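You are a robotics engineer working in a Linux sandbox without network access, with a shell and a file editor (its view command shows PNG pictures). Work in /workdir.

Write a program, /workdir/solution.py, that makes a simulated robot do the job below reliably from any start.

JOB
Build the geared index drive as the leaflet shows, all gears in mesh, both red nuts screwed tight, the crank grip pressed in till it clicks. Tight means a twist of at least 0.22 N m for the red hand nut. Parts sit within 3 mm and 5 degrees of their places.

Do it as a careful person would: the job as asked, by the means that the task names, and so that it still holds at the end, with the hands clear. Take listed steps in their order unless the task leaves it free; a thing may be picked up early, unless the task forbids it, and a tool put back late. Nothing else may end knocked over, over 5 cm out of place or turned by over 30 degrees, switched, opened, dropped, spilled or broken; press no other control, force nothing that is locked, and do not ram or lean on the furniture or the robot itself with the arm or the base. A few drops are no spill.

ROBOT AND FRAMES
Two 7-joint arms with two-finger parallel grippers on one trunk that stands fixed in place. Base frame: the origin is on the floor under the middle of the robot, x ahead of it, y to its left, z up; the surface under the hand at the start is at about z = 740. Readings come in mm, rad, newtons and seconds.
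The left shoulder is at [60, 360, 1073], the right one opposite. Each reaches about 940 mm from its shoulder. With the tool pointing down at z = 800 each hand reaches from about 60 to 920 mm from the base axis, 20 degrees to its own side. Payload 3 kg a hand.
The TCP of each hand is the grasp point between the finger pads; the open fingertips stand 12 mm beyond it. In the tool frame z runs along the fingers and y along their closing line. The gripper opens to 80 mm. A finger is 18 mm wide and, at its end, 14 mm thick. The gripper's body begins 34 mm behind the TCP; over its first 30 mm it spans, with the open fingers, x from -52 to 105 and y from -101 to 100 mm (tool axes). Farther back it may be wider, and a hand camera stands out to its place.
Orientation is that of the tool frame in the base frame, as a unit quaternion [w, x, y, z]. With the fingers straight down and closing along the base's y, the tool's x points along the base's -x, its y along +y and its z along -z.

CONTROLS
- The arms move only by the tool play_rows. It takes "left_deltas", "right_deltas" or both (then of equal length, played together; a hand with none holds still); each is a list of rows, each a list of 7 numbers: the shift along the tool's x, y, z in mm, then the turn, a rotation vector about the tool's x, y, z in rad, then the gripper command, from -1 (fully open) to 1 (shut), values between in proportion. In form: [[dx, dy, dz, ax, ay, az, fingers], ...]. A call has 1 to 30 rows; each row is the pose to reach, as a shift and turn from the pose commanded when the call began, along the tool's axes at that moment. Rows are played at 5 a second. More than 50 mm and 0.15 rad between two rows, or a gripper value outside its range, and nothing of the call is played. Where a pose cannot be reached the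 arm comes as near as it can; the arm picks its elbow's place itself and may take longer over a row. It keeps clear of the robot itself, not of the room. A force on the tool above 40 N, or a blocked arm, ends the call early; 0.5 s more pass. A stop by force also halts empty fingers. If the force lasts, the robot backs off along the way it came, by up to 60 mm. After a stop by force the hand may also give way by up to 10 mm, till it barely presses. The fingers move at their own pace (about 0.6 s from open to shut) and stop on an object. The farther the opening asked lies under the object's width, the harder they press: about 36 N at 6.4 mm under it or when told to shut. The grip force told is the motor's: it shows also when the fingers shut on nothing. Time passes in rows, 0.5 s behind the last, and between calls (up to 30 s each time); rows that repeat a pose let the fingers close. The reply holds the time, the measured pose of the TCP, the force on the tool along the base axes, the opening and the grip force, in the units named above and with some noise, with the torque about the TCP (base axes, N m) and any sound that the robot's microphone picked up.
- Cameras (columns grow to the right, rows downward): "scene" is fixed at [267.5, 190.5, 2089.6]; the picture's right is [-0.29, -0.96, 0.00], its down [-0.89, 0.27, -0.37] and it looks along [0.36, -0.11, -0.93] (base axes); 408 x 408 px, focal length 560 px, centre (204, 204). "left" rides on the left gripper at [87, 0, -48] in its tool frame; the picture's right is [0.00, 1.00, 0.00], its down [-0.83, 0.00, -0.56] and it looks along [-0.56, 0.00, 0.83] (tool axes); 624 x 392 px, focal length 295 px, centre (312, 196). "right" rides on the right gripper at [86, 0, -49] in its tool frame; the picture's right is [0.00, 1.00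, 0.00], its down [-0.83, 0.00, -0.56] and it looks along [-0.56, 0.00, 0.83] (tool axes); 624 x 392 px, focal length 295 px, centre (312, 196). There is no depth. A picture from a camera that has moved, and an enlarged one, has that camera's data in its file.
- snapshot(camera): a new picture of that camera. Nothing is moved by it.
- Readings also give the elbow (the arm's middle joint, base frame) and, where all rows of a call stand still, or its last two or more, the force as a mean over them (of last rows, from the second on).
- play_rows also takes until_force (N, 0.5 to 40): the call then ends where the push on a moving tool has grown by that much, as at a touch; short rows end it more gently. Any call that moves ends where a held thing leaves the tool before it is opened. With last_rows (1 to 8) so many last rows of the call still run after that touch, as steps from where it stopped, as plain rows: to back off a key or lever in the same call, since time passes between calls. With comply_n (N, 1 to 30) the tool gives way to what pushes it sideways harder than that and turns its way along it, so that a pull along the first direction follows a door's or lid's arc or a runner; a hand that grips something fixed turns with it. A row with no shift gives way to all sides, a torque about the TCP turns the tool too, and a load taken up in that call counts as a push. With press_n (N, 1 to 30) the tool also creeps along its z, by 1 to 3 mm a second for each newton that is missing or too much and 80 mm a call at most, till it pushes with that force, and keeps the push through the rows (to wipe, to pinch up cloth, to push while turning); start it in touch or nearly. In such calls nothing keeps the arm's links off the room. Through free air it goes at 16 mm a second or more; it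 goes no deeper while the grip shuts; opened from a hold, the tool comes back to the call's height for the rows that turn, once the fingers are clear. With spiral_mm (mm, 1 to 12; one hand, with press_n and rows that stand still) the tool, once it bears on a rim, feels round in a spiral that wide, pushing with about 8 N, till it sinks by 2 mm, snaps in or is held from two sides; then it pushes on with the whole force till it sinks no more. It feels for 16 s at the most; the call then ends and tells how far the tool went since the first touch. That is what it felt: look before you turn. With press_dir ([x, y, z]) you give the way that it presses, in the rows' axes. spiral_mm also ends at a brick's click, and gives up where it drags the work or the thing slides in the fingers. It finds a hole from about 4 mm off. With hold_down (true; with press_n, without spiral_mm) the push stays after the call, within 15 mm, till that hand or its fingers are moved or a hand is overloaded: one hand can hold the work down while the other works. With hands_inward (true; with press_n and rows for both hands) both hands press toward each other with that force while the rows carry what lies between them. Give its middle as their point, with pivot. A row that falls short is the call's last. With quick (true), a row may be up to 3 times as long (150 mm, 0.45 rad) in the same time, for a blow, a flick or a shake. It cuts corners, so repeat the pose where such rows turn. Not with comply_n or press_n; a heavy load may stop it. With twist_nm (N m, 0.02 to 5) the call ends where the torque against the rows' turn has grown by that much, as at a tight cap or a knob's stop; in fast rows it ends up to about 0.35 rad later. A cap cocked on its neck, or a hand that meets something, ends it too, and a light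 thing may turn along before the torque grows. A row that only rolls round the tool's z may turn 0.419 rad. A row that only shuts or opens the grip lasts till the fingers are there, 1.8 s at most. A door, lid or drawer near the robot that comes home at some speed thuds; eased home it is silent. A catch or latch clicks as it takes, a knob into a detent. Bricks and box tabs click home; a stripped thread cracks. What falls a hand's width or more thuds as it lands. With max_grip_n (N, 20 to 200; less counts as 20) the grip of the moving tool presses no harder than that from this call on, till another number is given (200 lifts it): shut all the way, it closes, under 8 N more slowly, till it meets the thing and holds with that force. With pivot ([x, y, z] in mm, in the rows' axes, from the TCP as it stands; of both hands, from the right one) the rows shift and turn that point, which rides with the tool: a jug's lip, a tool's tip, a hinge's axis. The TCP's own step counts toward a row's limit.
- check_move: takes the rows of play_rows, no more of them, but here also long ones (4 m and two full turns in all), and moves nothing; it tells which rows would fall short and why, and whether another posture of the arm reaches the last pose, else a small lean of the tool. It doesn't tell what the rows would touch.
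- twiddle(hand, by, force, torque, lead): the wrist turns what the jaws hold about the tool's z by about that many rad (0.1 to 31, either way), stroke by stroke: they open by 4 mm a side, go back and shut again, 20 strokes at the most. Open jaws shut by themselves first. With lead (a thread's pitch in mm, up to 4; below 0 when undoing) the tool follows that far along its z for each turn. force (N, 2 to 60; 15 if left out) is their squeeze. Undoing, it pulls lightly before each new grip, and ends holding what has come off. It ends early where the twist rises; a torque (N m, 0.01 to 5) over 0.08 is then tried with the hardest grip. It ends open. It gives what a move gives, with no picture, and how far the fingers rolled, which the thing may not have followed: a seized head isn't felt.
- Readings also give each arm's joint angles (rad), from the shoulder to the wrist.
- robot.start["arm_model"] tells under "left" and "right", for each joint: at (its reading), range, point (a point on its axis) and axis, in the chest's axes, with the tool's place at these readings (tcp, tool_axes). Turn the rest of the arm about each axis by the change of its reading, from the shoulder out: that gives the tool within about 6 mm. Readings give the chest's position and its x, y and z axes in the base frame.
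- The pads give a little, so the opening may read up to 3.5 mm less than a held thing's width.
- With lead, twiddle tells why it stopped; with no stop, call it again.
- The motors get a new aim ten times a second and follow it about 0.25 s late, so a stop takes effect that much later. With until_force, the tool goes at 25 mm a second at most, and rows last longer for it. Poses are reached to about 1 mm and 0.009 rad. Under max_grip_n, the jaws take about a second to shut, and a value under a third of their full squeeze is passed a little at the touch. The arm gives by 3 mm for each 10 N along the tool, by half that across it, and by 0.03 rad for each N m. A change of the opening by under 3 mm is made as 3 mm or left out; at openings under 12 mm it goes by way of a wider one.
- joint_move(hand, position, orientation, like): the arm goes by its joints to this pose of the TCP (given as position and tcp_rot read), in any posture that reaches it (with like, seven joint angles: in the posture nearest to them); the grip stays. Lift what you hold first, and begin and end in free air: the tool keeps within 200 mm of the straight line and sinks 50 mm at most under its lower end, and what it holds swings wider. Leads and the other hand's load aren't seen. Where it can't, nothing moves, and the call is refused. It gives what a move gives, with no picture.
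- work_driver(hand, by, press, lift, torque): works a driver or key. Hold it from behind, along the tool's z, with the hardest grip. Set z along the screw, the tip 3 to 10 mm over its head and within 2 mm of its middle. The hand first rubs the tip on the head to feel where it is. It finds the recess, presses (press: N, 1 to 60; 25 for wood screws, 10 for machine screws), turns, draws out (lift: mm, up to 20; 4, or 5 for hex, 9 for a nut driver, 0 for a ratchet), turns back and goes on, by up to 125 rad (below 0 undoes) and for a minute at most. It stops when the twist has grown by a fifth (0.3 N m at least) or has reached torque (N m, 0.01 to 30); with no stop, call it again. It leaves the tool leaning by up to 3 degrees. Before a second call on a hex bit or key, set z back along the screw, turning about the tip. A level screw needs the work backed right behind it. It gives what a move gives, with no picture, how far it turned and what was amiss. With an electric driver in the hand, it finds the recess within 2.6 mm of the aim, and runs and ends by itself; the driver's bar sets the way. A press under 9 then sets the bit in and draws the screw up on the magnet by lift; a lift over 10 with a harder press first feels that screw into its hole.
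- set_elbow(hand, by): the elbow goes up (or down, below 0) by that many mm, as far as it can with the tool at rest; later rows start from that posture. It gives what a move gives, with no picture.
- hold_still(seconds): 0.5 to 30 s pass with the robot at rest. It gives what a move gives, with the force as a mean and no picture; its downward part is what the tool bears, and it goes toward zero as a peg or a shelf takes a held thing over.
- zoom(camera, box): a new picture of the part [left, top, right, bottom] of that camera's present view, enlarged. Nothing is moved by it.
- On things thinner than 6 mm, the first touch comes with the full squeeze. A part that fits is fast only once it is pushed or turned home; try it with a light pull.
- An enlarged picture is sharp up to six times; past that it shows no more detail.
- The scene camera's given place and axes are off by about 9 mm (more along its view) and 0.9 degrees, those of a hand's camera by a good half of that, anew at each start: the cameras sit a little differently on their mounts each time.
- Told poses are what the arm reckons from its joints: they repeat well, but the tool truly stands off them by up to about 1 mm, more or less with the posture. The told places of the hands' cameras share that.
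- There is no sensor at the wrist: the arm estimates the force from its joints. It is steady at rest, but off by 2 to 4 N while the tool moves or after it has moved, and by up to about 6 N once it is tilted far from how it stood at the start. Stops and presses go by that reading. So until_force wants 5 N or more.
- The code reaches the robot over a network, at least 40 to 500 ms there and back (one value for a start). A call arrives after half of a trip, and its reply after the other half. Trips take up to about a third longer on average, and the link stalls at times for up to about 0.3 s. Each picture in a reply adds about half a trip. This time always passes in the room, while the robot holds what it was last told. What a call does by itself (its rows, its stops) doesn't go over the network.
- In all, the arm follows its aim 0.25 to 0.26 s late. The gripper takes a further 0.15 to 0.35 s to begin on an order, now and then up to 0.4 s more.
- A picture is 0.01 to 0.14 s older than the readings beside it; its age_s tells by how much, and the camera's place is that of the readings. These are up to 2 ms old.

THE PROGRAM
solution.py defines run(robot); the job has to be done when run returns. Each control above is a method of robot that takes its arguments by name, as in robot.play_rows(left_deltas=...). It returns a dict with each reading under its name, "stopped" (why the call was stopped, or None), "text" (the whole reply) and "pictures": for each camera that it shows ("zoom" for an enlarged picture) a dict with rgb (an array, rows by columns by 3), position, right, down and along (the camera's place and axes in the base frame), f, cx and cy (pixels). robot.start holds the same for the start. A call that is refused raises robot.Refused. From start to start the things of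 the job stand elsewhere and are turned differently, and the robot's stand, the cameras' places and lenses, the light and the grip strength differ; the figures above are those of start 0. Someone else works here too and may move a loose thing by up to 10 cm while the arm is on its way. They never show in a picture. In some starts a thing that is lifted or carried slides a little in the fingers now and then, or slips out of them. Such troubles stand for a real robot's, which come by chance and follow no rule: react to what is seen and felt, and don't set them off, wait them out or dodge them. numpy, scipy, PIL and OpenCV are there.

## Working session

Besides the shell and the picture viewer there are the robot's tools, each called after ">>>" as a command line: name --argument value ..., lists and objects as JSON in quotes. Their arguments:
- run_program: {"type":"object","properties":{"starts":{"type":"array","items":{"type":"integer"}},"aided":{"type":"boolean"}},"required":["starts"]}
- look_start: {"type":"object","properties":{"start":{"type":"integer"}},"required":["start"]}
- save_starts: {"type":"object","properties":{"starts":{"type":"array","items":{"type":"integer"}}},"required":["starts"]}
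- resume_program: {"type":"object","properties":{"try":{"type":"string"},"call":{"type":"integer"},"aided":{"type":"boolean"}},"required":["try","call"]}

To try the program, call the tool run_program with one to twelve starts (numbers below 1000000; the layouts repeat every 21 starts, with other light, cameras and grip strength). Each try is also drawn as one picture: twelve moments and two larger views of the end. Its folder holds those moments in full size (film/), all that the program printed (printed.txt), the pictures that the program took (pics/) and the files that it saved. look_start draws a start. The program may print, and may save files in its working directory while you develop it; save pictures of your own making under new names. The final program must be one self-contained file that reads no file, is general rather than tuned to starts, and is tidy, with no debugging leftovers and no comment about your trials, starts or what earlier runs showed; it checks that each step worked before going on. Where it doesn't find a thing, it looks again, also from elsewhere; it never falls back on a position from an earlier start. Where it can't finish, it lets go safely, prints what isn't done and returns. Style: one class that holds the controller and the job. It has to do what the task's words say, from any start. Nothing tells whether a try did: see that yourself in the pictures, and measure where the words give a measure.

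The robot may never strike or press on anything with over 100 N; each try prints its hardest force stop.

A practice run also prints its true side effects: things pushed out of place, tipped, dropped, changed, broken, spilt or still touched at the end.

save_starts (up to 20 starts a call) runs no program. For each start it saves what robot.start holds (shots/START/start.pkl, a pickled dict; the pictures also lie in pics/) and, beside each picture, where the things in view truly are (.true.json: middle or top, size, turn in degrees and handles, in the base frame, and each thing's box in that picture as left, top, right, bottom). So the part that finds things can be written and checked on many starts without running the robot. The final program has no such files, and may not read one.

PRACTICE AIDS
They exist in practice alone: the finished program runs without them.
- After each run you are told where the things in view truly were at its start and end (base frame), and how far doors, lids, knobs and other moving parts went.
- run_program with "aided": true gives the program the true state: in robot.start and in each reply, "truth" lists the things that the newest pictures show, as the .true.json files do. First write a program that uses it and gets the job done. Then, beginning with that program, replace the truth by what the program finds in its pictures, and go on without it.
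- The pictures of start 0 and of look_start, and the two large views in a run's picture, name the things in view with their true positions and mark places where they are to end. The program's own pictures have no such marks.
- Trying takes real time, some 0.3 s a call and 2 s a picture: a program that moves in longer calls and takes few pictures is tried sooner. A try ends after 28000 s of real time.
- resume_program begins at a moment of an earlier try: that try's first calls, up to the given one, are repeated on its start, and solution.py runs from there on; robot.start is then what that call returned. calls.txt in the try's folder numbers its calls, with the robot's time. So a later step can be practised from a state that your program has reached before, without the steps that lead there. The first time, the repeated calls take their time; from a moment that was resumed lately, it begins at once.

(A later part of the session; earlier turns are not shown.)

```bash
cd /workdir && sed -n 296,700p job.py
```

```text
    def close_in(self, hand, goal, heights, up=UP, **options):
        """Sink toward goal by way of these heights, mending the place each time; the joints stick if they go back."""
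        foot = frame(self.held(hand).pose[:3, 3] if self.held(hand) else (0, 0, 0))
        for height in heights:
            aim = raised(goal, height, up)
            askew = turn_of(inverse(aim) @ self.tool(hand))
            if norm(askew) < 0.009:
                aim = aim @ foot @ frame(turn=askew) @ inverse(foot)
            if self.move(hand, aim, 5 if options else 10, **options):
                break
            self.note("  close", height, (self.tool(hand) @ foot - goal @ foot)[:3, 3], np.degrees(turn_of(self.tool(hand) @ inverse(goal))))  #DBG

    def set_jaws(self, hand, opening):
        self.jaw[hand] = float(np.clip(opening, 0, 80))
        self.play(hand, [np.eye(4)])

    def route(self, hand, goal, step, pace, bend):
        """Poses from over the hand to over goal that stay in reach and just clear what stands between, if there are any."""
        start, cloud = self.tool(hand), self.obstacles()
        poses = [start] + self.between(hand, start, goal, step, pace)
        shifts = -bend * np.sin(np.linspace(0, np.pi, len(poses)))
        poses = [self.pulled_in(hand, frame((x, 0, 0)) @ pose, 5) for pose, x in zip(poses, shifts)]
        if bend and min(self.inland(pose[:2, 3]) for pose in poses) < 70:
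            return None
        levels = []
        for pose in poses:
            near = cloud[norm(cloud[:, :2] - pose[:2, 3]) < 270]
            floor = min(start[2, 3], goal[2, 3]) if self.held(hand) else max(pose[2, 3], self.bench_level() + 75)
            clear = (z for z in floor + np.arange(0, 260, 8) if self.gap(hand, raised(pose, z - pose[2, 3]), near) > 12)
            levels.append(next(clear, None))
            if levels[-1] is None:
                return None
        levels = np.r_[max(levels[0], start[2, 3]), levels[1:-1], max(levels[-1], goal[2, 3])]
        levels = np.minimum(np.maximum.accumulate(levels), np.maximum.accumulate(levels[::-1])[::-1])
        return [raised(pose, z - pose[2, 3]) for pose, z in zip(poses, maximum_filter1d(levels, 3))]

    def travel(self, hand, goal):
        """Go to goal, carrying no higher than need be: round the front of the pins rather than over them."""
        step, ways, routes = 44, [(1, 0), (2.5, 0), (0.4, 0)], []
        if self.held(hand):
            step, ways = 26, ways + [(1, 60), (1, 110)] * int(norm((goal - self.tool(hand))[:2, 3]) > 150)
        for pace, bend in ways:
            if route := self.route(hand, goal, step, pace, bend):
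                heights = np.array([pose[2, 3] for pose in route]) - self.bench_level()
                routes.append((heights.mean() + bend / 15 + 2 * (pace != 1), route))
                if not self.held(hand) and heights.max() < max(heights[0], heights[-1], 150) + 20:
                    break
        if not routes:
            raise RuntimeError("no clear way for the hand")
        route = min(routes, key=lambda r: r[0])[1]
        corners = [self.tool(hand), route[0], *route, route[-1], goal]
        stopped = self.follow(hand, [p for a, b in zip(corners, corners[1:]) for p in self.between(hand, a, b, step + 3)])
        if stopped or norm(self.tool(hand)[:3, 3] - goal[:3, 3]) > 8:
            self.mishaps.append((hand, goal))
            raise RuntimeError(f"the {hand} hand didn't get there ({stopped})")

    def park(self, hand):
        """Take the hand to its own side, and unwind the arm there if it has twisted."""
        place = self.arms[hand].shoulder + [590, 110 * SIDE[hand], -70]
        if norm(self.tool(hand)[:3, 3] - place) > 20:
            self.travel(hand, tool_pose(place, 0))
            posture = self.state[f"{hand}_joint angles"]
            if max(abs(posture[0]), abs(posture[2])) > 1.1:
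                self.call("joint_move", hand=hand, position=place.tolist(), orientation=[0, 0, 1, 0],
                          like=self.robot.start[f"{hand}_joint angles"])

    def take_turn(self, hand):
        """Get the other hand out of this one's way."""
        self.active = hand
        self.park("left" if hand == "right" else "right")

    # ------------------------------------------------------------ what stands where

    def bench_level(self):
        return 740.0 if self.base is None else self.base[2, 3] - BASE_HEIGHT

    def inland(self, at):
        """How far a spot is from the bench top's edge."""
        return cv2.pointPolygonTest(self.bench, (float(at[0]), float(at[1])), True)

    def held(self, hand):
        return next((part for part in self.parts if part.hand == hand), None)

    def pose_of(self, part):
        if part.hand:
            return self.tool(part.hand) @ part.pose
        return self.base @ part.pose if part.fitted else part.pose

    def lose(self, part):
        """Forget where the part is; the search for it begins where it last was."""
        at = apply(self.pose_of(part), part.sort.middle)
        part.last_seen = np.r_[at[:2], min(at[2], self.bench_level() + 35)]
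        part.pose, part.hand, part.fitted = None, None, False

    def standing(self, *but):
        """Sort and pose of each known thing that isn't in a hand."""
        but = [id(thing) for thing in but]
        things = [(p.sort, self.pose_of(p)) for p in self.parts + [self.board]
                  if p.pose is not None and not p.hand and id(p) not in but]
        return things + ([] if self.base is None or id(BASE) in but else [(BASE, self.base)])

    def loose(self, but=None):
        """The parts that lie about at a known place."""
        return [p for p in self.parts if p is not but and p.pose is not None and not (p.fitted or p.hand)]

    def obstacles(self, *but):
        return np.vstack([self.leaflet, self.felt] + [apply(pose, sort.cloud) for sort, pose in self.standing(*but)])

    def hand_gap(self, tool, opening, cloud):
        boxes = hand_boxes(opening)
        return min(box_gap(cloud, tool, boxes), lowest(tool, boxes) - self.bench_level())

    def gap(self, hand, tool, cloud):
        """Room round the hand and what it carries."""
        gap, part = self.hand_gap(tool, self.opening(hand), cloud), self.held(hand)
        if part:
            pose, boxes = tool @ part.pose, bounds(part.sort)
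            gap = min(gap, box_gap(cloud, pose, boxes), lowest(pose, boxes) - self.bench_level())
        return gap

    # ------------------------------------------------------------ looking

    def look(self, hand, points=None):
        """A view from the hand's camera: all of it, or enlarged to show these world points."""
        if not self.at_rest:
            self.call("hold_still", seconds=0.6)
        if points is None:
            picture = self.robot.snapshot(camera=hand)["pictures"][hand]
        else:
            camera = self.camera_at(hand, self.tool(hand))
            pixels = project(camera, points).clip(0, camera.size)
            half = camera.size / 2 * np.clip(np.max((np.ptp(pixels, axis=0) + 24) / camera.size), 1 / 6, 1)
            middle = np.clip((pixels.min(0) + pixels.max(0)) / 2, half, camera.size - half)
            box = [int(round(v)) for v in (*(middle - half), *(middle + half))]
            picture = self.robot.zoom(camera=hand, box=box)["pictures"]["zoom"]
        view = make_view(picture, self.mount[hand])
        self.looks[hand] += 1
        change = inverse(self.tool(hand) @ self.lens[hand]) @ view.told
        self.lens[hand] = self.lens[hand] @ frame(change[:3, 3] / self.looks[hand], turn_of(change) / self.looks[hand])
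        view.tool = view.told @ inverse(self.lens[hand])
        view.fingers = finger_solids(self.opening(hand))
        return view

    def camera_at(self, hand, tool):
        """The view that the hand would have from a pose, without its picture."""
        camera = self.cameras[hand]
        return SimpleNamespace(pose=tool @ self.lens[hand] @ self.mount[hand], f=camera.f, centre=camera.centre,
                               size=camera.size, tool=tool, fingers=finger_solids(self.opening(hand)))

    def screened(self, views, but=None):
        """Tell the views what is known to stand in them, other than the thing looked for."""
        for view in views:
            view.blockers = [(view.fingers, view.tool)] + [(sort.solids, pose) for sort, pose in self.standing(but)]
            view.blockers += [(p.sort.solids, view.tool @ p.pose) for p in self.parts if p.hand and p is not but]
        return views

    def find_base(self):
        """First rough pose of the base, before the cameras are calibrated."""
        level = self.bench_level() + BASE_HEIGHT
        for x, y, z, yaw in ((560, 100, 300, 0), (480, 250, 360, 0), (480, -50, 360, 0), (620, 100, 360, -0.6)):
            self.take_turn("left")
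            self.travel("left", tool_pose((x, y, level + z), yaw))
            views = self.screened([self.look("left")])
            fits = [self.fit_base_roughly(views, pose @ flat(0, 0, 0, turn))
                    for pose in candidates(views[0], BASE, level) for turn in (0, np.pi)]
            pose, share = max(fits, key=lambda fit: fit[1], default=(None, 0))
            self.note("base", share, pose)  #DBG
            if share > 0.7:
                self.base = flat(*pose[:2, 3], level, yaw_of(pose))
                return
        raise RuntimeError("the base wasn't found")

    @staticmethod
    def fit_base_roughly(views, pose):
        """Fit the rim to the bench top's border first, which nothing else resembles, then all edges."""
        view = views[0]
        wood = cv2.GaussianBlur(200 * np.float32(~is_bench(bench_tones(view))), (0, 0), 1.5)
        border = SimpleNamespace(**{**vars(view), "image": np.dstack([wood] * 3)})
        rim = SimpleNamespace(solids=BASE.solids[:1], middle=np.zeros(3))
        pose, _ = fit_pose([border], rim, pose, (15, 15, 10, 0.015, 0.015, 0.05), (30, 20, 12, 8, 5))
        return fit_pose(views, BASE, pose, (3, 3, 3, 0.015, 0.015, 0.01), (5, 3, 2, 2))

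    def calibrate(self, hand):
        """Find how the camera truly sits on the hand, from views of the base in differing poses."""
        self.take_turn(hand)
        aim = apply(self.base, (0, 0, 20)) - [0, 20 * (1 - SIDE[hand]), 0]
        views, seen = [], []
        for yaw, tilt in ((0, 0), (0, 22), (60, -10), (-75, 0), (-150, -28), (-150, 0), (-30, -20), (30, 10)):
            tool = tool_pose((0, 0, 0), np.radians(SIDE[hand] * yaw), np.radians(tilt))
            camera = tool @ self.lens[hand]
            self.travel(hand, self.pulled_in(hand, frame(aim - 250 * camera[:3, 2] - camera[:3, 3]) @ tool))
            view = self.screened([self.look(hand)], BASE)[0]
            pose, share = self.fit_base_roughly([view], self.base)
            self.note("calibration view", share, pose)  #DBG
            if share > 0.7:
                views.append(view)
                seen.append(inverse(view.pose) @ pose)
            if len(views) == 6:
                break
        if len(views) < 4:
            raise RuntimeError(f"the {hand} camera couldn't be calibrated")
        self.base[2, 3] = self.feel_base(hand)
        corners = np.array(list(product((-100, 100), (-50, 50), (0, 50))))

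        def misses(x):
            mount, base = frame(x[:3], x[3:6] / 100), self.base @ flat(*x[6:8], 0, x[8] / 100)
            return np.ravel([apply(v.told @ mount @ pose, corners) - apply(base, corners) for v, pose in zip(views, seen)])

        fit = least_squares(misses, np.zeros(9), loss="soft_l1", f_scale=0.5)
        self.note("mount", fit.x, np.std(fit.fun), np.abs(fit.fun).max())  #DBG
        if np.median(np.abs(fit.fun)) > 1:
            raise RuntimeError(f"the {hand} camera's views don't agree")
        self.mount[hand] = frame(fit.x[:3], fit.x[3:6] / 100)
        self.base = self.base @ flat(*fit.x[6:8], 0, fit.x[8] / 100)
        for view in views:
            view.pose = view.told @ self.mount[hand]
        return views

    def feel_base(self, hand):
        """The height of the base's top, by a light touch."""
        self.jaw[hand] = SLIDE_OPENING
        self.travel(hand, tool_pose(apply(self.base, (60, -62, FINGERTIP + 22)), yaw_of(self.base) + np.pi / 2))
        if not self.rise(hand, -40, 2, until_force=6):
            raise RuntimeError("the base wasn't felt")
        level = self.tool(hand)[2, 3] - FINGERTIP
        self.note("felt", level, self.state[f"{hand}_contact_force"])  #DBG
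        self.rise(hand, 25, 8)
        return level

    def view_from(self, hand, tool):
        """A whole view from this pose, or from as near it as the arm's reach and the leaflet allow."""
        self.take_turn(hand)
        self.jaw[hand] = 80.0
        tool = self.pulled_in(hand, tool)
        for _ in range(15):
            if box_gap(self.leaflet, tool, hand_boxes(80)) < 20:
                tool = frame((-10, 0, 0)) @ tool
        self.travel(hand, tool)
        return self.look(hand)

    def view_of(self, hand, at, distance, yaw, tilt=0.0):
        """A whole view with a world point in its middle."""
        tool = tool_pose((0, 0, 0), yaw, tilt)
        camera = tool @ self.lens[hand] @ self.mount[hand]
        return self.view_from(hand, frame(at - distance * camera[:3, 2] - camera[:3, 3]) @ tool)

    def view_side(self, hand):
        """Views of this hand's side of the bench."""
        return [self.view_from(hand, tool_pose(self.base[:3, 3] + (x, y, 215), 0)) for x, y in VIEW_SPOTS[hand]]

    def survey(self):
        """Calibrate both cameras and find the bench top, the leaflet and every part."""
        self.find_base()
        views = self.calibrate("right")[:1] + self.view_side("right")
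        views += self.calibrate("left")[:1] + self.view_side("left")
        for part in self.parts + [self.board]:
            self.spot(part, views)
        self.map_bench(views)
        for part in self.parts:
            if part.pose is not None and self.behind_leaflet(part.pose[:3, 3]):
                part.pose = None

    def ground(self, at):
        """The height of what lies under a spot: the base, the peg board or the bench top."""
        for sort, pose, top in ((BASE, self.base, 0), (BOARD, self.board.pose, BOARD_HEIGHT)):
            if pose is not None and np.all(np.abs(apply(inverse(pose), at)[:2]) < sort.face.outline.max(0)):
                return pose[2, 3] + top
        return self.bench_level()

    def behind_leaflet(self, at):
        at, wall = apply(inverse(self.base), at), apply(inverse(self.base), self.leaflet)
        wall = wall[np.abs(wall[:, 0] - at[0]) < 8]
        return len(wall) > 0 and at[1] > wall[:, 1].min()

    def sightings(self, sort, views, heights):
        """Things of this sort that stand upright on the ground in the views and aren't known yet, as (merit, pose)."""
        taken = [pose[:3, 3] for _, pose in self.standing(BASE, self.board)]
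        found = []
        for view, height in product(self.screened(views), heights):
            for merit, pose in find(view, sort, self.bench_level() + height):
                at = pose[:3, 3]
                ground = self.bench_level() + height if self.board.pose is None else self.ground(at)
                if (merit > 0.5 and abs(at[2] - ground) < 4.5 and not self.behind_leaflet(at)
                        and all(norm(other - at) > 15 for other in taken)):
                    in_socket = sort is GRIP and ground > self.bench_level()
                    found.append((merit, flat(*at[:2], ground + in_socket, yaw_of(pose))))
        return sorted(found, key=lambda f: -f[0])

    def spot(self, part, views):
        """Find a loose thing that stands upright; one that was seen before is taken to be there or near there."""
        sort, before, part.pose = part.sort, part.pose, None
        usual = BOARD_HEIGHT if sort.name in ON_BOARD else 0
        found = self.sightings(sort, views, {usual}) if before is None else []
        if before is not None:
            showing = [view for view in self.screened(views) if in_sight(view, apply(before, sort.cloud)).mean() > 0.9]
            if showing and fit_pose(showing, sort, before, (2, 2, 0.5, 0, 0, 0.02), (3, 2, 1.5))[1] < 0.6:
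                found = [(merit, pose) for merit, pose in self.sightings(sort, views, {usual, 0})
                         if merit > 0.62 and norm((pose - before)[:3, 3]) < 130]
        self.note("spot", sort.name, [(round(m, 2), p[:3, 3].round()) for m, p in found[:6]])  #DBG
        part.pose = found[0][1] if found else before

    def refresh(self, views):
        """Follow the loose things that may have been shifted since they were seen."""
        for part in [self.board] + self.loose():
            if part.pose is not None and not leans(part.pose):
                self.spot(part, views)
        return views

    def map_bench(self, views):
        """The outline of the bench top, and the leaflet as a leaning wall behind the base."""
        tops, feet = [], []
        for view in self.screened(views):
            points, pixels, inside = plan_view(view, self.bench_level(), 5.0)
            inside[inside] = in_sight(view, points[inside])
            colours = sample(bench_tones(view), pixels)
            blue = cv2.erode(np.uint8(is_bench(colours) & (colours[..., 1] - colours[..., 0] > -0.15) & inside), None)
            tops.append(points[blue > 0, :2])
            paper = cv2.erode(np.uint8((likeness(colours, (0.17, -0.2, 0.4)) > 0.3) & inside), np.ones((2, 2)))
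            feet.append(points[paper > 0])
        self.bench = cv2.convexHull(np.float32(np.vstack(tops)))
        feet = apply(inverse(self.base), np.vstack(feet))
        feet = feet[(feet[:, 1] > 140) & (np.abs(feet[:, 0]) < 400)]
        walls = []
        for x in range(-400, 400, 10):
            column = np.sort(feet[np.abs(feet[:, 0] - x) <= 5, 1])
            if len(column) > 8:
                walls += [(x, column[2] - 5 + 0.42 * z, z - BASE_HEIGHT) for z in range(0, 280, 12)]
        self.leaflet = apply(self.base, np.reshape(walls, (-1, 3)))
        self.note("leaflet", self.leaflet[::24 * 5, :2].round().tolist(), "bench", cv2.boundingRect(self.bench))  #DBG

    def hints(self, sort, views):
        """Spots where the views show something unknown that may be of this sort, the likeliest first."""
        rim = ring_samples(np.float64(self.bench[:, 0]), 20)[0]
        top = np.c_[rim, np.full(len(rim), self.bench_level())]
        spots = [apply(pose, sort.middle) for _, pose in self.sightings(sort, views, (0, BOARD_HEIGHT, BASE_HEIGHT))[:1]]
        for view in views:
            view.signs = signs_of(view, sort, top, self.leaflet)
        return spots + [spot for spot in likely_spots(views, sort, top, 4) if all(norm(spot - s) > 12 for s in spots)]

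    def identify(self, hand, part, views, spot):
        """The likeliest pose of a lost part near a spot, checked in an enlarged picture, and how sure it is."""
        sort = part.sort
        showing = [view for view in views if np.all(np.abs(project(view, spot) - view.centre) < view.size / 2)]
        if len(showing) < 2:
            return None, 0
        pose, share = find_tumbled(showing, sort, spot, self.bench_level())
        self.note("tumbled", sort.name, share, pose, "spot", spot, views=showing, sort=sort)  #DBG
        middle = apply(pose, sort.middle)
        if any(norm(apply(other, kind.middle) - middle) < 10 for kind, other in self.standing(BASE, self.board)):
            return None, 0
        if share > 0.42 and sort.name not in BROAD and in_sight(views[-1], apply(pose, sort.cloud)).mean() > 0.6:
            showing = self.screened([self.look(hand, apply(pose, sort.cloud))]) + showing
        fits = []
        for pose in (pose, flipped(sort, pose))[:1 + (sort is NUT)]:
            for _ in range(2 * (sort.name not in BROAD)):
                pose, share = fit_any_turn(showing, sort, pose, (2, 2, 2, 0.15, 0.15, 0.15), (3, 2, 1.5, 1))
            self.note("checked", sort.name, share, pose, views=showing, sort=sort)  #DBG
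            hovers = 3.5 < abs(apply(pose, sort.cloud)[:, 2].min() - self.ground(middle)) < 7.5
            fits.append((pose, share - 0.12 * hovers * (sort is NUT)))
        pose, share = max(fits, key=lambda fit: fit[1])
        doubts = sum(norm(middle - other) < 6 for other in part.doubts) + np.any(norm(self.leaflet - middle) < 14)
        return pose, share - 0.15 * doubts

    def look_round(self, part, at):
        """Look at a spot from three sides for a lost part, however it lies; returns whether it was found."""
        sort, hand = part.sort, "left" if at[1] > self.base[1, 3] - 110 else "right"
        views = self.refresh([self.view_of(hand, at, 260, yaw) for yaw in (-1.1, 1.1, 0)])
        best, best_share = None, 0.6
        for spot in self.hints(sort, views):
            pose, share = self.identify(hand, part, views, spot)
            if share > best_share:
                best, best_share = pose, share
            if best_share > 0.76:
                break
        if best is not None and best[2, 2] > 0 and np.ptp(sort.cloud[:, :2] @ best[2, :2]) < 3.2:
            x, y, z = apply(best, sort.middle) - sort.middle
            ground = self.ground((x, y, z))
            best = flat(x, y, ground if abs(z - ground) < 2.5 else z, yaw_of(best))
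        part.pose = best
        return best is not None

    def search(self, part):
        """Look for a lost part round where it last was, then all over the bench."""
        found = part.last_seen is not None and self.look_round(part, part.last_seen)
        if not found:
            views = self.refresh(self.view_side("left") + self.view_side("right"))
            found = any(self.look_round(part, spot) for spot in self.hints(part.sort, views))
        part.last_seen = None
        if not found:
            raise RuntimeError(f"the {part.sort.name} wasn't found")

    def relocate(self, hand, part):
        """Measure a loose part from close by; returns whether it was there."""
        views = self.screened([self.look(hand, apply(part.pose, part.sort.cloud))], part)
        tip = 0.6 / part.sort.extent * leans(part.pose)
        pose, share = fit_any_turn(views, part.sort, part.pose, (3, 3, 0.7, tip, tip, 0.05), (5, 3, 1.5, 0.8, 0.6))
        self.note("relocate", part.sort.name, share, pose, views=views, sort=part.sort)  #DBG
        if share > 0.5:
            part.pose = pose
        else:
            self.lose(part)
        return share > 0.5

    def confirm(self, hand, part):
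```

```bash
cd /workdir && sed -n 700,1085p job.py
```

```text
    def confirm(self, hand, part):
        """Measure a loose part from close by, and see that what was planned for it still holds."""
        seen, sort = part.pose, part.sort
        if not self.relocate(hand, part):
            raise RuntimeError(f"the {sort.name} isn't where it was seen")
        change = inverse(seen) @ part.pose
        turn = wrap(yaw_of(change), 2 * np.pi / (sort.folds or 1))
        if norm(apply(change, sort.middle) - sort.middle) > 6 or max(abs(turn), lean_of(change)) > 0.15:
            raise RuntimeError(f"the {sort.name} has moved")
        part.pose = part.pose @ flat(0, 0, 0, turn - yaw_of(change))

    def measure_hold(self, hand):
        """Measure how the part sits between the fingers; returns whether it showed."""
        part, sort = self.held(hand), self.held(hand).sort
        around = np.vstack([apply(self.tool(hand) @ frame((0, 0, z)) @ part.pose, sort.cloud) for z in (0, 4)])
        view = self.screened([self.look(hand, around)], part)[0]
        pose, share = fit_held(view, sort, view.tool @ part.pose)
        if share < 0.7:
            view = self.screened([self.look(hand, np.vstack([around + (9, 9, 0), around - 9]))], part)[0]
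            was = view.tool @ part.pose
            fits = [fit_held(view, sort, guess, 0.05) for guess in [was] + slipped_poses(view, sort, part.pose)]
            pose, share = max([(pose, share + 0.03)] + fits,
                              key=lambda fit: fit[1] - min(0.1, unlikeness(sort, fit[0], was) / 40))
        turn = yaw_of(inverse(view.tool @ part.pose) @ pose)
        pose = pose @ flat(0, 0, 0, wrap(turn, sort.pitch) * (sort.folds > 0) - turn)
        self.note("hold", part.sort.name, share, pose, "moved", (inverse(view.tool) @ pose)[:3, 3] - part.pose[:3, 3], np.degrees(turn_of(inverse(view.tool) @ pose @ inverse(part.pose))), "width", self.opening(hand), views=[view], sort=part.sort)  #DBG
        if share > 0.45:
            part.pose = inverse(view.tool) @ pose
        return share > 0.45

    def measure_base(self, hand, marks):
        """Measure the base anew with this hand, most finely at the marks (groups of world points)."""
        views = self.screened([self.look(hand)] + [self.look(hand, points) for points in marks], BASE)
        pose, share = fit_pose(views, BASE, self.base, (2, 2, 1, 0.001, 0.001, 0.005), (4, 2.5, 1.5, 1))
        if share < 0.5:
            raise RuntimeError("the base doesn't show clearly")
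        pins = SimpleNamespace(solids=BASE.solids[2:], middle=BASE.middle)
        pose, pin_share = fit_pose(views, pins, pose, (0.7, 0.7, 0.4, 0.001, 0.001, 0.003), (1.5, 1, 0.6))
        self.note("base", share, pin_share, pose, views=views[::-1], sort=BASE)  #DBG
        middle = apply(inverse(self.base), np.vstack(marks).mean(0))
        self.base = flat(*apply(pose, middle), yaw_of(pose)) @ frame(-middle)
        return views

    def measure_fitted(self, part, views, sink=0.3):
        """Measure a part on the base; returns the share of its edges that showed."""
        sort, axle, fits = part.sort, self.base @ flat(*part.pin[:2], 0), []
        droop, tip = (DROOP, 0.015) if sort is ARM else (np.eye(4), 0)
        period = 2 * np.pi / sort.folds if sort.folds and sort is not BRIDGE else 0
        for turn in sorted(wrap(np.arange(0, period, 0.1), period) if period else [0], key=abs):
            guess = axle @ flat(0, 0, 0, turn) @ inverse(axle) @ self.pose_of(part) @ droop
            pose, share = fit_any_turn(self.screened(views, part), sort, guess, (1.2, 1.2, sink, tip, tip, 0.05),
                                       (4, 3, 2, 1, 0.6))
            fits.append((share - 0.1 * (abs(turn) > 0.01), pose))
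            if share > 0.7:
                break
        share, pose = max(fits, key=lambda fit: fit[0])
        self.note("fitted", part.sort.name, share, pose, "local", inverse(self.base) @ pose, len(fits), views=views[::-1], sort=part.sort)  #DBG
        if share > 0.45:
            pose = inverse(self.base) @ pose @ inverse(droop)
            part.pose = flat(*pose[:3, 3], yaw_of(pose))
        return share

    # ------------------------------------------------------------ planning

    def seats(self, part):
        """The world poses that count as this part's place; its turn suits the gear or square that it meets."""
        sort, mate = part.sort, part.mate
        seat = flat(*part.pin[:2], part.level)
        if sort is CRANK_GEAR:
            seat = seat @ flat(0, 0, 0, np.pi / 12 - 2 * wrap(yaw_of(mate.pose), MIDDLE_GEAR.pitch))
        elif sort is INDEX_GEAR:
            seat = seat @ flat(0, 0, 0, np.pi / 30 - 0.4 * wrap(yaw_of(mate.pose), PINION.pitch))
        elif sort is PINION:
            seat = flat(*mate.pose[:2, 3], part.level, yaw_of(mate.pose))
        elif sort is ARM:
            outward = np.radians(195)
            seat = flat(*mate.pose[:2, 3], part.level, outward + wrap(yaw_of(mate.pose) - outward, np.pi / 2))
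            seat = seat @ flat(13, 0, 0)
        elif sort is GRIP:
            seat = flat(*apply(mate.pose @ DROOP, (17, 0, 10))[:2], part.level, yaw_of(mate.pose))
        return [self.base @ seat @ flat(0, 0, 0, a) for a in np.arange(0, 6.28, 2 * np.pi / (sort.folds or 24))]

    @staticmethod
    def entry(part):
        """How far over its place a part is when it first meets what it goes onto."""
        return {"pinion": 32, "crank arm": 12, "crank grip": 10}.get(part.sort.name, part.pin[2] - part.level)

    def strain(self, hand, tool, gap):
        """How awkward a pose is: little room, a stretched arm, a low or wound-up wrist, trouble there before."""
        troubles = sum(hand == which and norm((tool - other)[:2, 3]) < 35 and np.abs(tool - other)[:3, :3].max() < 0.15
                       for which, other in self.mishaps)
        return (max(0, 8 - gap) ** 2 / 4 + max(0, 30 - self.spare_reach(hand, tool)) ** 2 / 60
                + max(0, 105 - self.wrist_room(hand, tool)) / 3 + abs(self.roll(hand, tool)[0]) + 15 * troubles)

    def pickups(self, part, pose, cloud=None, most_tilt=180):
        """Every workable grasp of the part at this pose, the easiest first."""
        cloud, own = self.obstacles(part) if cloud is None else cloud, apply(pose, part.sort.cloud)
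        cloud = cloud[norm(cloud[:, :2] - pose[:2, 3]) < 260 + part.sort.radius]
        approach = [frame((0, 0, z)) for z in ((2.5, -12, -28) if leans(pose) else (0,))]
        options = []
        for hand, (hold, width, tilt, weakness) in product(SIDE, holds_at(part.sort, pose, most_tilt)):
            tool = pose @ hold
            if not self.reaches(hand, tool) or lowest(tool, hand_boxes(width + 14)) < self.bench_level() + 1.5:
                continue
            for play in (14, 7):
                opening = min(width + play, 80)
                gap = min(self.hand_gap(tool @ step, opening, cloud) for step in approach)
                if gap > 3.5:
                    break
            if gap > 1.5 and box_gap(own, tool, hand_boxes(opening)) > 1.5:
                cost = self.strain(hand, tool, gap) + abs(tilt) / 3 + (14 - play) / 4 + weakness
                options.append(SimpleNamespace(hand=hand, hold=hold, width=width, opening=opening, tilt=tilt, cost=cost))
        return sorted(options, key=lambda option: option.cost)

    def best_seat(self, part, hand, hold, width, cloud):
        """The easiest way to fit a part held like this: (cost, seat, how far short of it the hand must stop)."""
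        options = []
        for seat in self.seats(part):
            tool = seat @ hold
            if not self.reaches(hand, tool, 12):
                continue
            for short in range(0, 33, 4) if part.sort.name in SLEEVES else (0,):
                gap = self.hand_gap(raised(tool, short), width + 8, cloud)
                if gap > 2.5:
                    options.append((self.strain(hand, tool, gap) + short / 3, seat, short))
                    break
        return min(options, key=lambda option: option[0], default=None)

    def direct_plan(self, part, pose, cloud=None):
        """The best grasp at this pose from which the part can go straight to its place, if there is one."""
        if part.mate and not part.mate.fitted:
            return None
        options = self.pickups(part, pose, cloud, {"bridge": 0, "crank grip": 55}.get(part.sort.name, 12))
        cloud, best, known = self.obstacles(part), None, {}
        cloud = cloud[norm(cloud[:, :2] - self.base[:2, 3]) < 330]
        for option in options:
            if best and option.cost > best[0]:
                break
            turn = round(wrap(heading(option.hold) + 0.01, 2 * np.pi / (part.sort.folds or 24)), 2)
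            key = option.hand, option.tilt, option.width, turn
            if key not in known:
                known[key] = self.best_seat(part, option.hand, option.hold, option.width, cloud)
            if known[key] and (best is None or option.cost + known[key][0] < best[0]):
                best = option.cost + known[key][0], option
        return best

    def ferry_plan(self, part, pose, cloud=None):
        """The best grasp at this pose for setting the part down elsewhere and more upright, if there is one."""
        best = None
        for option in self.pickups(part, pose, cloud):
            if best and option.cost > best[0]:
                break
            rest = set_down(part.sort, option.hold, option.opening)
            if rest and (best is None or option.cost + rest.cost < best[0]):
                best = option.cost + rest.cost, option
        return best

    def rest_for(self, hand):
        """A free pose on the bench where the hand can put its part, and from where the part is best taken again."""
        part, opening, cloud = self.held(hand), self.opening(hand) + 10, self.obstacles()
        hold, low = inverse(part.pose), cloud[cloud[:, 2] < self.bench_level() + 60]
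        rest, options = set_down(part.sort, hold, opening), []
        spots = sorted(product(range(-230, 80, 25), range(-540, 560, 40)), key=lambda s: np.hypot(s[0] + 160, s[1] + 50))
        for at in self.base[:2, 3] + spots if rest else ():
            if min(norm(low[:, :2] - at).min(), self.inland(at)) < np.clip(part.sort.radius + 10, 35, 60):
                continue
            places = []
            for yaw in np.radians(np.arange(0, 360, 15)):
                place = flat(*at, self.bench_level(), yaw + yaw_of(self.base))
                tool = place @ rest.pose @ hold
                room = min(box_gap(low, place @ pose, bounds(part.sort)) for pose in (rest.pose, rest.settled))
                if self.reaches(hand, tool, 20) and room > (3 if part.sort.name in BROAD else 18):
                    gap = self.hand_gap(tool, opening, cloud)
                    if gap > 2:
                        places.append((self.strain(hand, tool, gap) + max(0, 18 - room), place))
            for cost, place in sorted(places, key=lambda p: p[0])[:6:2]:
                pose = place @ rest.settled
                plan = self.direct_plan(part, pose) or leans(pose) and self.ferry_plan(part, pose)
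                options.append((cost + (plan[0] if plan else 1000), place @ rest.pose))
            if sum(cost < 1000 for cost, _ in options) >= 3 or len(options) > 45:
                break
        if not options:
            raise RuntimeError(f"no free place to put the {part.sort.name}")
        return min(options, key=lambda option: option[0])[1]

    # ------------------------------------------------------------ handling

    def pick(self, part, option):
        """Look at the part from just over it, take it, and lift it clear."""
        hand = option.hand
        self.take_turn(hand)
        self.jaw[hand] = float(option.opening)
        over = 28 + max(0, FINGERTIP - 10 - apply(inverse(option.hold), part.sort.cloud)[:, 2].min())
        up = -(part.pose @ option.hold)[:3, 2] if leans(part.pose) else UP
        self.travel(hand, raised(part.pose @ option.hold, over, up))
        self.confirm(hand, part)
        goal = part.pose @ option.hold
        self.move(hand, raised(goal, over - 8, up), 15)
        self.close_in(hand, goal, (10, 3), up, until_force=9)
        short = (self.tool(hand)[:3, 3] - goal[:3, 3]) @ up
        if short < 5.5:
            if self.move(hand, raised(self.tool(hand), -short, up), 1.5, until_force=6):
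                self.rise(hand, 3)
            self.set_jaws(hand, 0)
        self.note("gripped", short, self.opening(hand), self.state[f"{hand}_finger_force"], self.state[f"{hand}_contact_force"])  #DBG
        if not -5 < self.opening(hand) - option.width < 4:
            self.lose(part)
            self.mishaps.append((hand, goal))
            self.set_jaws(hand, option.opening)
            self.move(hand, raised(self.tool(hand), over, up), 15)
            raise RuntimeError(f"the grasp of the {part.sort.name} failed")
        part.pose, part.hand, part.width = inverse(self.tool(hand)) @ part.pose, hand, self.opening(hand)
        self.rise(hand, 22, 6)

    def let_go(self, hand, fitted=False, lift=35):
        part = self.held(hand)
        pose = self.pose_of(part)
        part.pose, part.hand, part.fitted = inverse(self.base) @ pose if fitted else pose, None, fitted
        self.set_jaws(hand, self.opening(hand) + 10)
        self.rise(hand, lift, 10)

    def put_down(self, hand):
        """Set the held part on a free piece of the bench, to be taken again in a better way."""
        part, rest = self.held(hand), self.rest_for(hand)
        self.note("rest", rest)  #DBG
        self.travel(hand, raised(rest @ inverse(part.pose), 22))
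        measured = self.measure_hold(hand)
        goal = rest @ inverse(part.pose)
        if self.hand_gap(goal, self.opening(hand), self.obstacles()) < -1 or not self.reaches(hand, goal):
            raise RuntimeError(f"the {part.sort.name} has shifted in the fingers")
        self.move(hand, raised(goal, 10), 10, **({} if measured else {"until_force": 7}))
        self.move(hand, raised(goal, -1), 2, until_force=7)
        if measured and self.height_over(hand, goal) > 5:
            self.rise(hand, 30)
            self.felt = np.vstack([self.felt, apply(rest, part.sort.cloud)])
            raise RuntimeError("something lies where the part was to be put")
        self.let_go(hand)
        if leans(rest) or not measured:
            self.lose(part)
        else:
            part.pose = flat(*part.pose[:2, 3], self.bench_level(), yaw_of(part.pose))

    def ferry(self, part):
        """Move a loose part to a free place, and stand it up if it has fallen over."""
        either_way = part.sort.name in TWO_FACED and lean_of(part.pose) > 1
        poses = [part.pose, flipped(part.sort, part.pose)][:1 + either_way]
        plans = [(*plan, pose) for pose in poses if (plan := self.ferry_plan(part, pose))]
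        if not plans:
            for other in self.loose(part):
                if (norm(other.pose[:3, 3] - part.pose[:3, 3]) < 150 and self.ferry_plan(other, other.pose)
                        and self.ferry_plan(part, part.pose, self.obstacles(part, other))):
                    return self.ferry(other)
            return self.nudge(part)
        _, option, part.pose = min(plans, key=lambda plan: plan[0])
        self.note("ferry", part.sort.name, _, option.cost, option.hand, option.tilt, part.pose @ option.hold)  #DBG
        self.pick(part, option)
        self.put_down(part.hand)

    def nudge(self, part):
        """Draw a part that can't be taken away from what hems it in, or topple it, with the fingertips on its top."""
        pose, own, cloud = part.pose, apply(part.pose, part.sort.cloud), self.obstacles(part)
        middle = apply(pose, part.sort.middle)
        cloud = cloud[(norm(cloud[:, :2] - middle[:2]) < 300) & (cloud[:, 2] > own[:, 2].min() + 3)]
        tools = []
        for hand, spot, yaw, tilt in product(SIDE, (own[own[:, 2] > own[:, 2].max() - 2].mean(0), middle),
                                             np.radians(range(0, 360, 30)), (0, 0.35, 0.7)):
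            top = own[norm(own[:, :2] - spot[:2]) < 12, 2].max()
            tool = tool_pose((*spot[:2], top), yaw, -tilt) @ frame((9 * (tilt > 0), 0, -FINGERTIP))
            if self.reaches(hand, tool) and box_gap(own, raised(tool, 3), hand_boxes(0)) > 1:
                tools.append((self.strain(hand, tool, self.hand_gap(tool, 0, cloud)) + 8 * tilt, hand, tool))
        options = []
        for (cost, hand, tool), angle in product(sorted(tools, key=lambda t: t[0])[:12], np.radians(range(0, 360, 20))):
            way = np.array([np.cos(angle), np.sin(angle), 0])
            steps = [frame(by * way) for by in (0, 12, 25, 40)]
            if (self.inland(middle + 40 * way) > 45 and self.reaches(hand, steps[-1] @ tool)
                    and min(self.hand_gap(step @ tool, 0, cloud) for step in steps) > 1):
                room = sum(min(box_gap(cloud, step @ pose, bounds(part.sort)), 12) for step in steps[1:])
                topples = -10 * (way @ pose[:3, 2]) * (abs(pose[2, 2]) < 0.3)
                options.append((cost - room - topples + 4 * way[0], hand, tool, way))
        part.doubts.append(middle)
        self.lose(part)
        if not options:
            raise RuntimeError(f"the {part.sort.name} can't be taken where it lies")
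        _, hand, tool, way = min(options, key=lambda option: option[0])
        self.note("nudge", part.sort.name, hand, tool, way, _)  #DBG
        self.mishaps.append((hand, tool))
        self.take_turn(hand)
        self.jaw[hand] = 0.0
        self.travel(hand, raised(tool, 30))
        self.drag(hand, tool, [frame(by * way) for by in range(4, 41, 4)], 5)

    def drag(self, hand, tool, moves, force):
        """Set the fingertips on a part, at about this pose, and bear on it through moves made in the world's frame."""
        self.move(hand, raised(tool, 7), 15)
        self.rise(hand, -12, 2, until_force=6)
        start = self.tool(hand)
        self.bear(hand, [np.eye(4)] * 3 + [inverse(start) @ move @ start for move in moves], force)
        self.note("dragged", self.tool(hand), self.state[f"{hand}_contact_force"])  #DBG
        moved = self.tool(hand) @ inverse(start)
        self.rise(hand, 90)
        return moved

    def make_room(self):
        """Move those parts away from the base that the drive would hem in by the time they are needed."""
        for count, part in enumerate(self.parts):
            if part.pose is not None and part.sort is not BRIDGE:
                built = [apply(self.base @ flat(*p.pin[:2], p.level), p.sort.cloud) for p in self.parts[:count]]
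                cloud = np.vstack(built + [self.obstacles(*self.parts[:count + 1])])
                if not self.pickups(part, part.pose, cloud) and self.ferry_plan(part, part.pose):
                    self.ferry(part)

    def slide_plan(self, part, cloud):
        """The shortest way to slide the bridge to where it can be taken by its middle: hand, hold and poses."""
        start, way, body = part.pose, part.sort.grasps[0], bounds(part.sort)
        low = cloud[cloud[:, 2] < self.bench_level() + 16]
        presses = []
        for hand, tilt, spot, angle in product(SIDE, range(24, 49, 4), (0, 30, -30, 60, -60, 85, -85, 103, -103),
                                               (90, -90, 75, -75, 105, -105)):
            hold = tool_pose((spot, 0, part.sort.height), *np.radians([angle, -tilt])) @ frame((9, 0, -FINGERTIP))
            if self.reaches(hand, start @ hold, 12) and self.hand_gap(start @ hold, SLIDE_OPENING, cloud) > 4:
                cost = self.strain(hand, start @ hold, 9) + tilt / 4 + abs(spot) / 25 + abs(abs(angle) - 90) / 8
                presses.append((cost, hand, hold))
        presses = [press[1:] for press in sorted(presses, key=lambda press: press[0])[:40]]
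        holds = [hold_pose(way, angle) for angle in way.angles]
        shifts = product(range(-130, 1, 10), range(-380, 381, 20), np.radians((0, 5, -5, 10, -10, 20, -20, 35, -35)))
        for x, y, turn in sorted(shifts, key=lambda s: np.hypot(s[0], s[1]) + 200 * abs(s[2])):
            goal = flat(*start[:3, 3] + (x, y, 0), yaw_of(start) + turn)
            if not any(self.reaches("left", goal @ hold, 16) for hold in holds) or box_gap(low, goal, body) < 4:
                continue
            if self.hand_gap(goal @ holds[0], way.width + 14, low) < 4 or not self.direct_plan(part, goal, cloud):
                continue
            for pace in (1, 2, 4):
                poses = [flat(*start[:3, 3] + (x * t ** pace, y * t, 0), yaw_of(start) + turn * t ** pace)
                         for t in np.linspace(0, 1, int(np.clip(np.hypot(x, y) / 8, 7, 27)))[1:]]
                if min(box_gap(low, pose, body) for pose in poses[2:]) < 2.5:
                    continue
                for hand, hold in presses:
                    if all(self.reaches(hand, pose @ hold, 12) and self.hand_gap(pose @ hold, SLIDE_OPENING, cloud) > 4
                           for pose in poses[::-3]):
                        return hand, hold, poses
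        return None

    def slide(self, part):
        """The bridge lies too far off to be grasped: clear the way and draw it nearer with the fingertips."""
        loose = [p for p in self.loose(part) if p.sort is not GRIP and self.ferry_plan(p, p.pose)]
        plan = self.slide_plan(part, self.obstacles(part, *loose))
        if plan is None:
            return self.ferry(part)
        hand, hold, poses = plan
        self.note("slide", hand, part.pose @ hold, "to", poses[-1])  #DBG
        for other in loose:
            cloud = apply(other.pose, other.sort.cloud)
            if (min(min(box_gap(cloud, pose, bounds(part.sort)), self.hand_gap(pose @ hold, SLIDE_OPENING, cloud))
                    for pose in poses) < 6 or not self.direct_plan(part, poses[-1], cloud)):
                return self.ferry(other)
        self.take_turn(hand)
        self.jaw[hand] = SLIDE_OPENING
        self.travel(hand, raised(part.pose @ hold, 40))
        self.confirm(hand, part)
        pose = self.drag(hand, part.pose @ hold, [pose @ inverse(part.pose) for pose in poses], 10) @ part.pose
        part.pose = flat(*pose[:2, 3], self.bench_level(), yaw_of(pose))
        self.relocate(hand, part)

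    def in_place(self, part):
        """Whether a part that got away has come to rest just where it belongs."""
        off = part.pose[:3, 3] - self.seats(part)[0][:3, 3]
        return (part.sort is not GRIP and lean_of(part.pose) < 0.1 and norm(off[:2]) < 3
                and -3 < off[2] < (10 if part.sort is NUT else 2.8))

    def fittable(self, part, most_tilt=0.45):
        """Whether a held part can go to its place as it is held."""
        hold = inverse(part.pose)
        return (hold[2, 2] < -np.cos(most_tilt)
                and self.best_seat(part, part.hand, hold, self.opening(part.hand), self.obstacles()))

    def fetch(self, part):
        """Get the part into a hand that can fit it, by way of the bench if need be."""
        for _ in range(16):
            if part.fitted or part.hand and self.fittable(part):
                return
            held = [p for p in self.parts if p.hand]
            lost = [p for p in self.parts if p.pose is None and (p is part or p.last_seen is not None)]
            on_base = [p for p in self.loose(part)
                       if self.ground(p.pose[:3, 3]) == self.base[2, 3] and self.ferry_plan(p, p.pose)]
            if part.hand and part.sort is GRIP and self.fittable(part, MOST_TILT):
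                self.stand_in_arm(part.hand, part)
```

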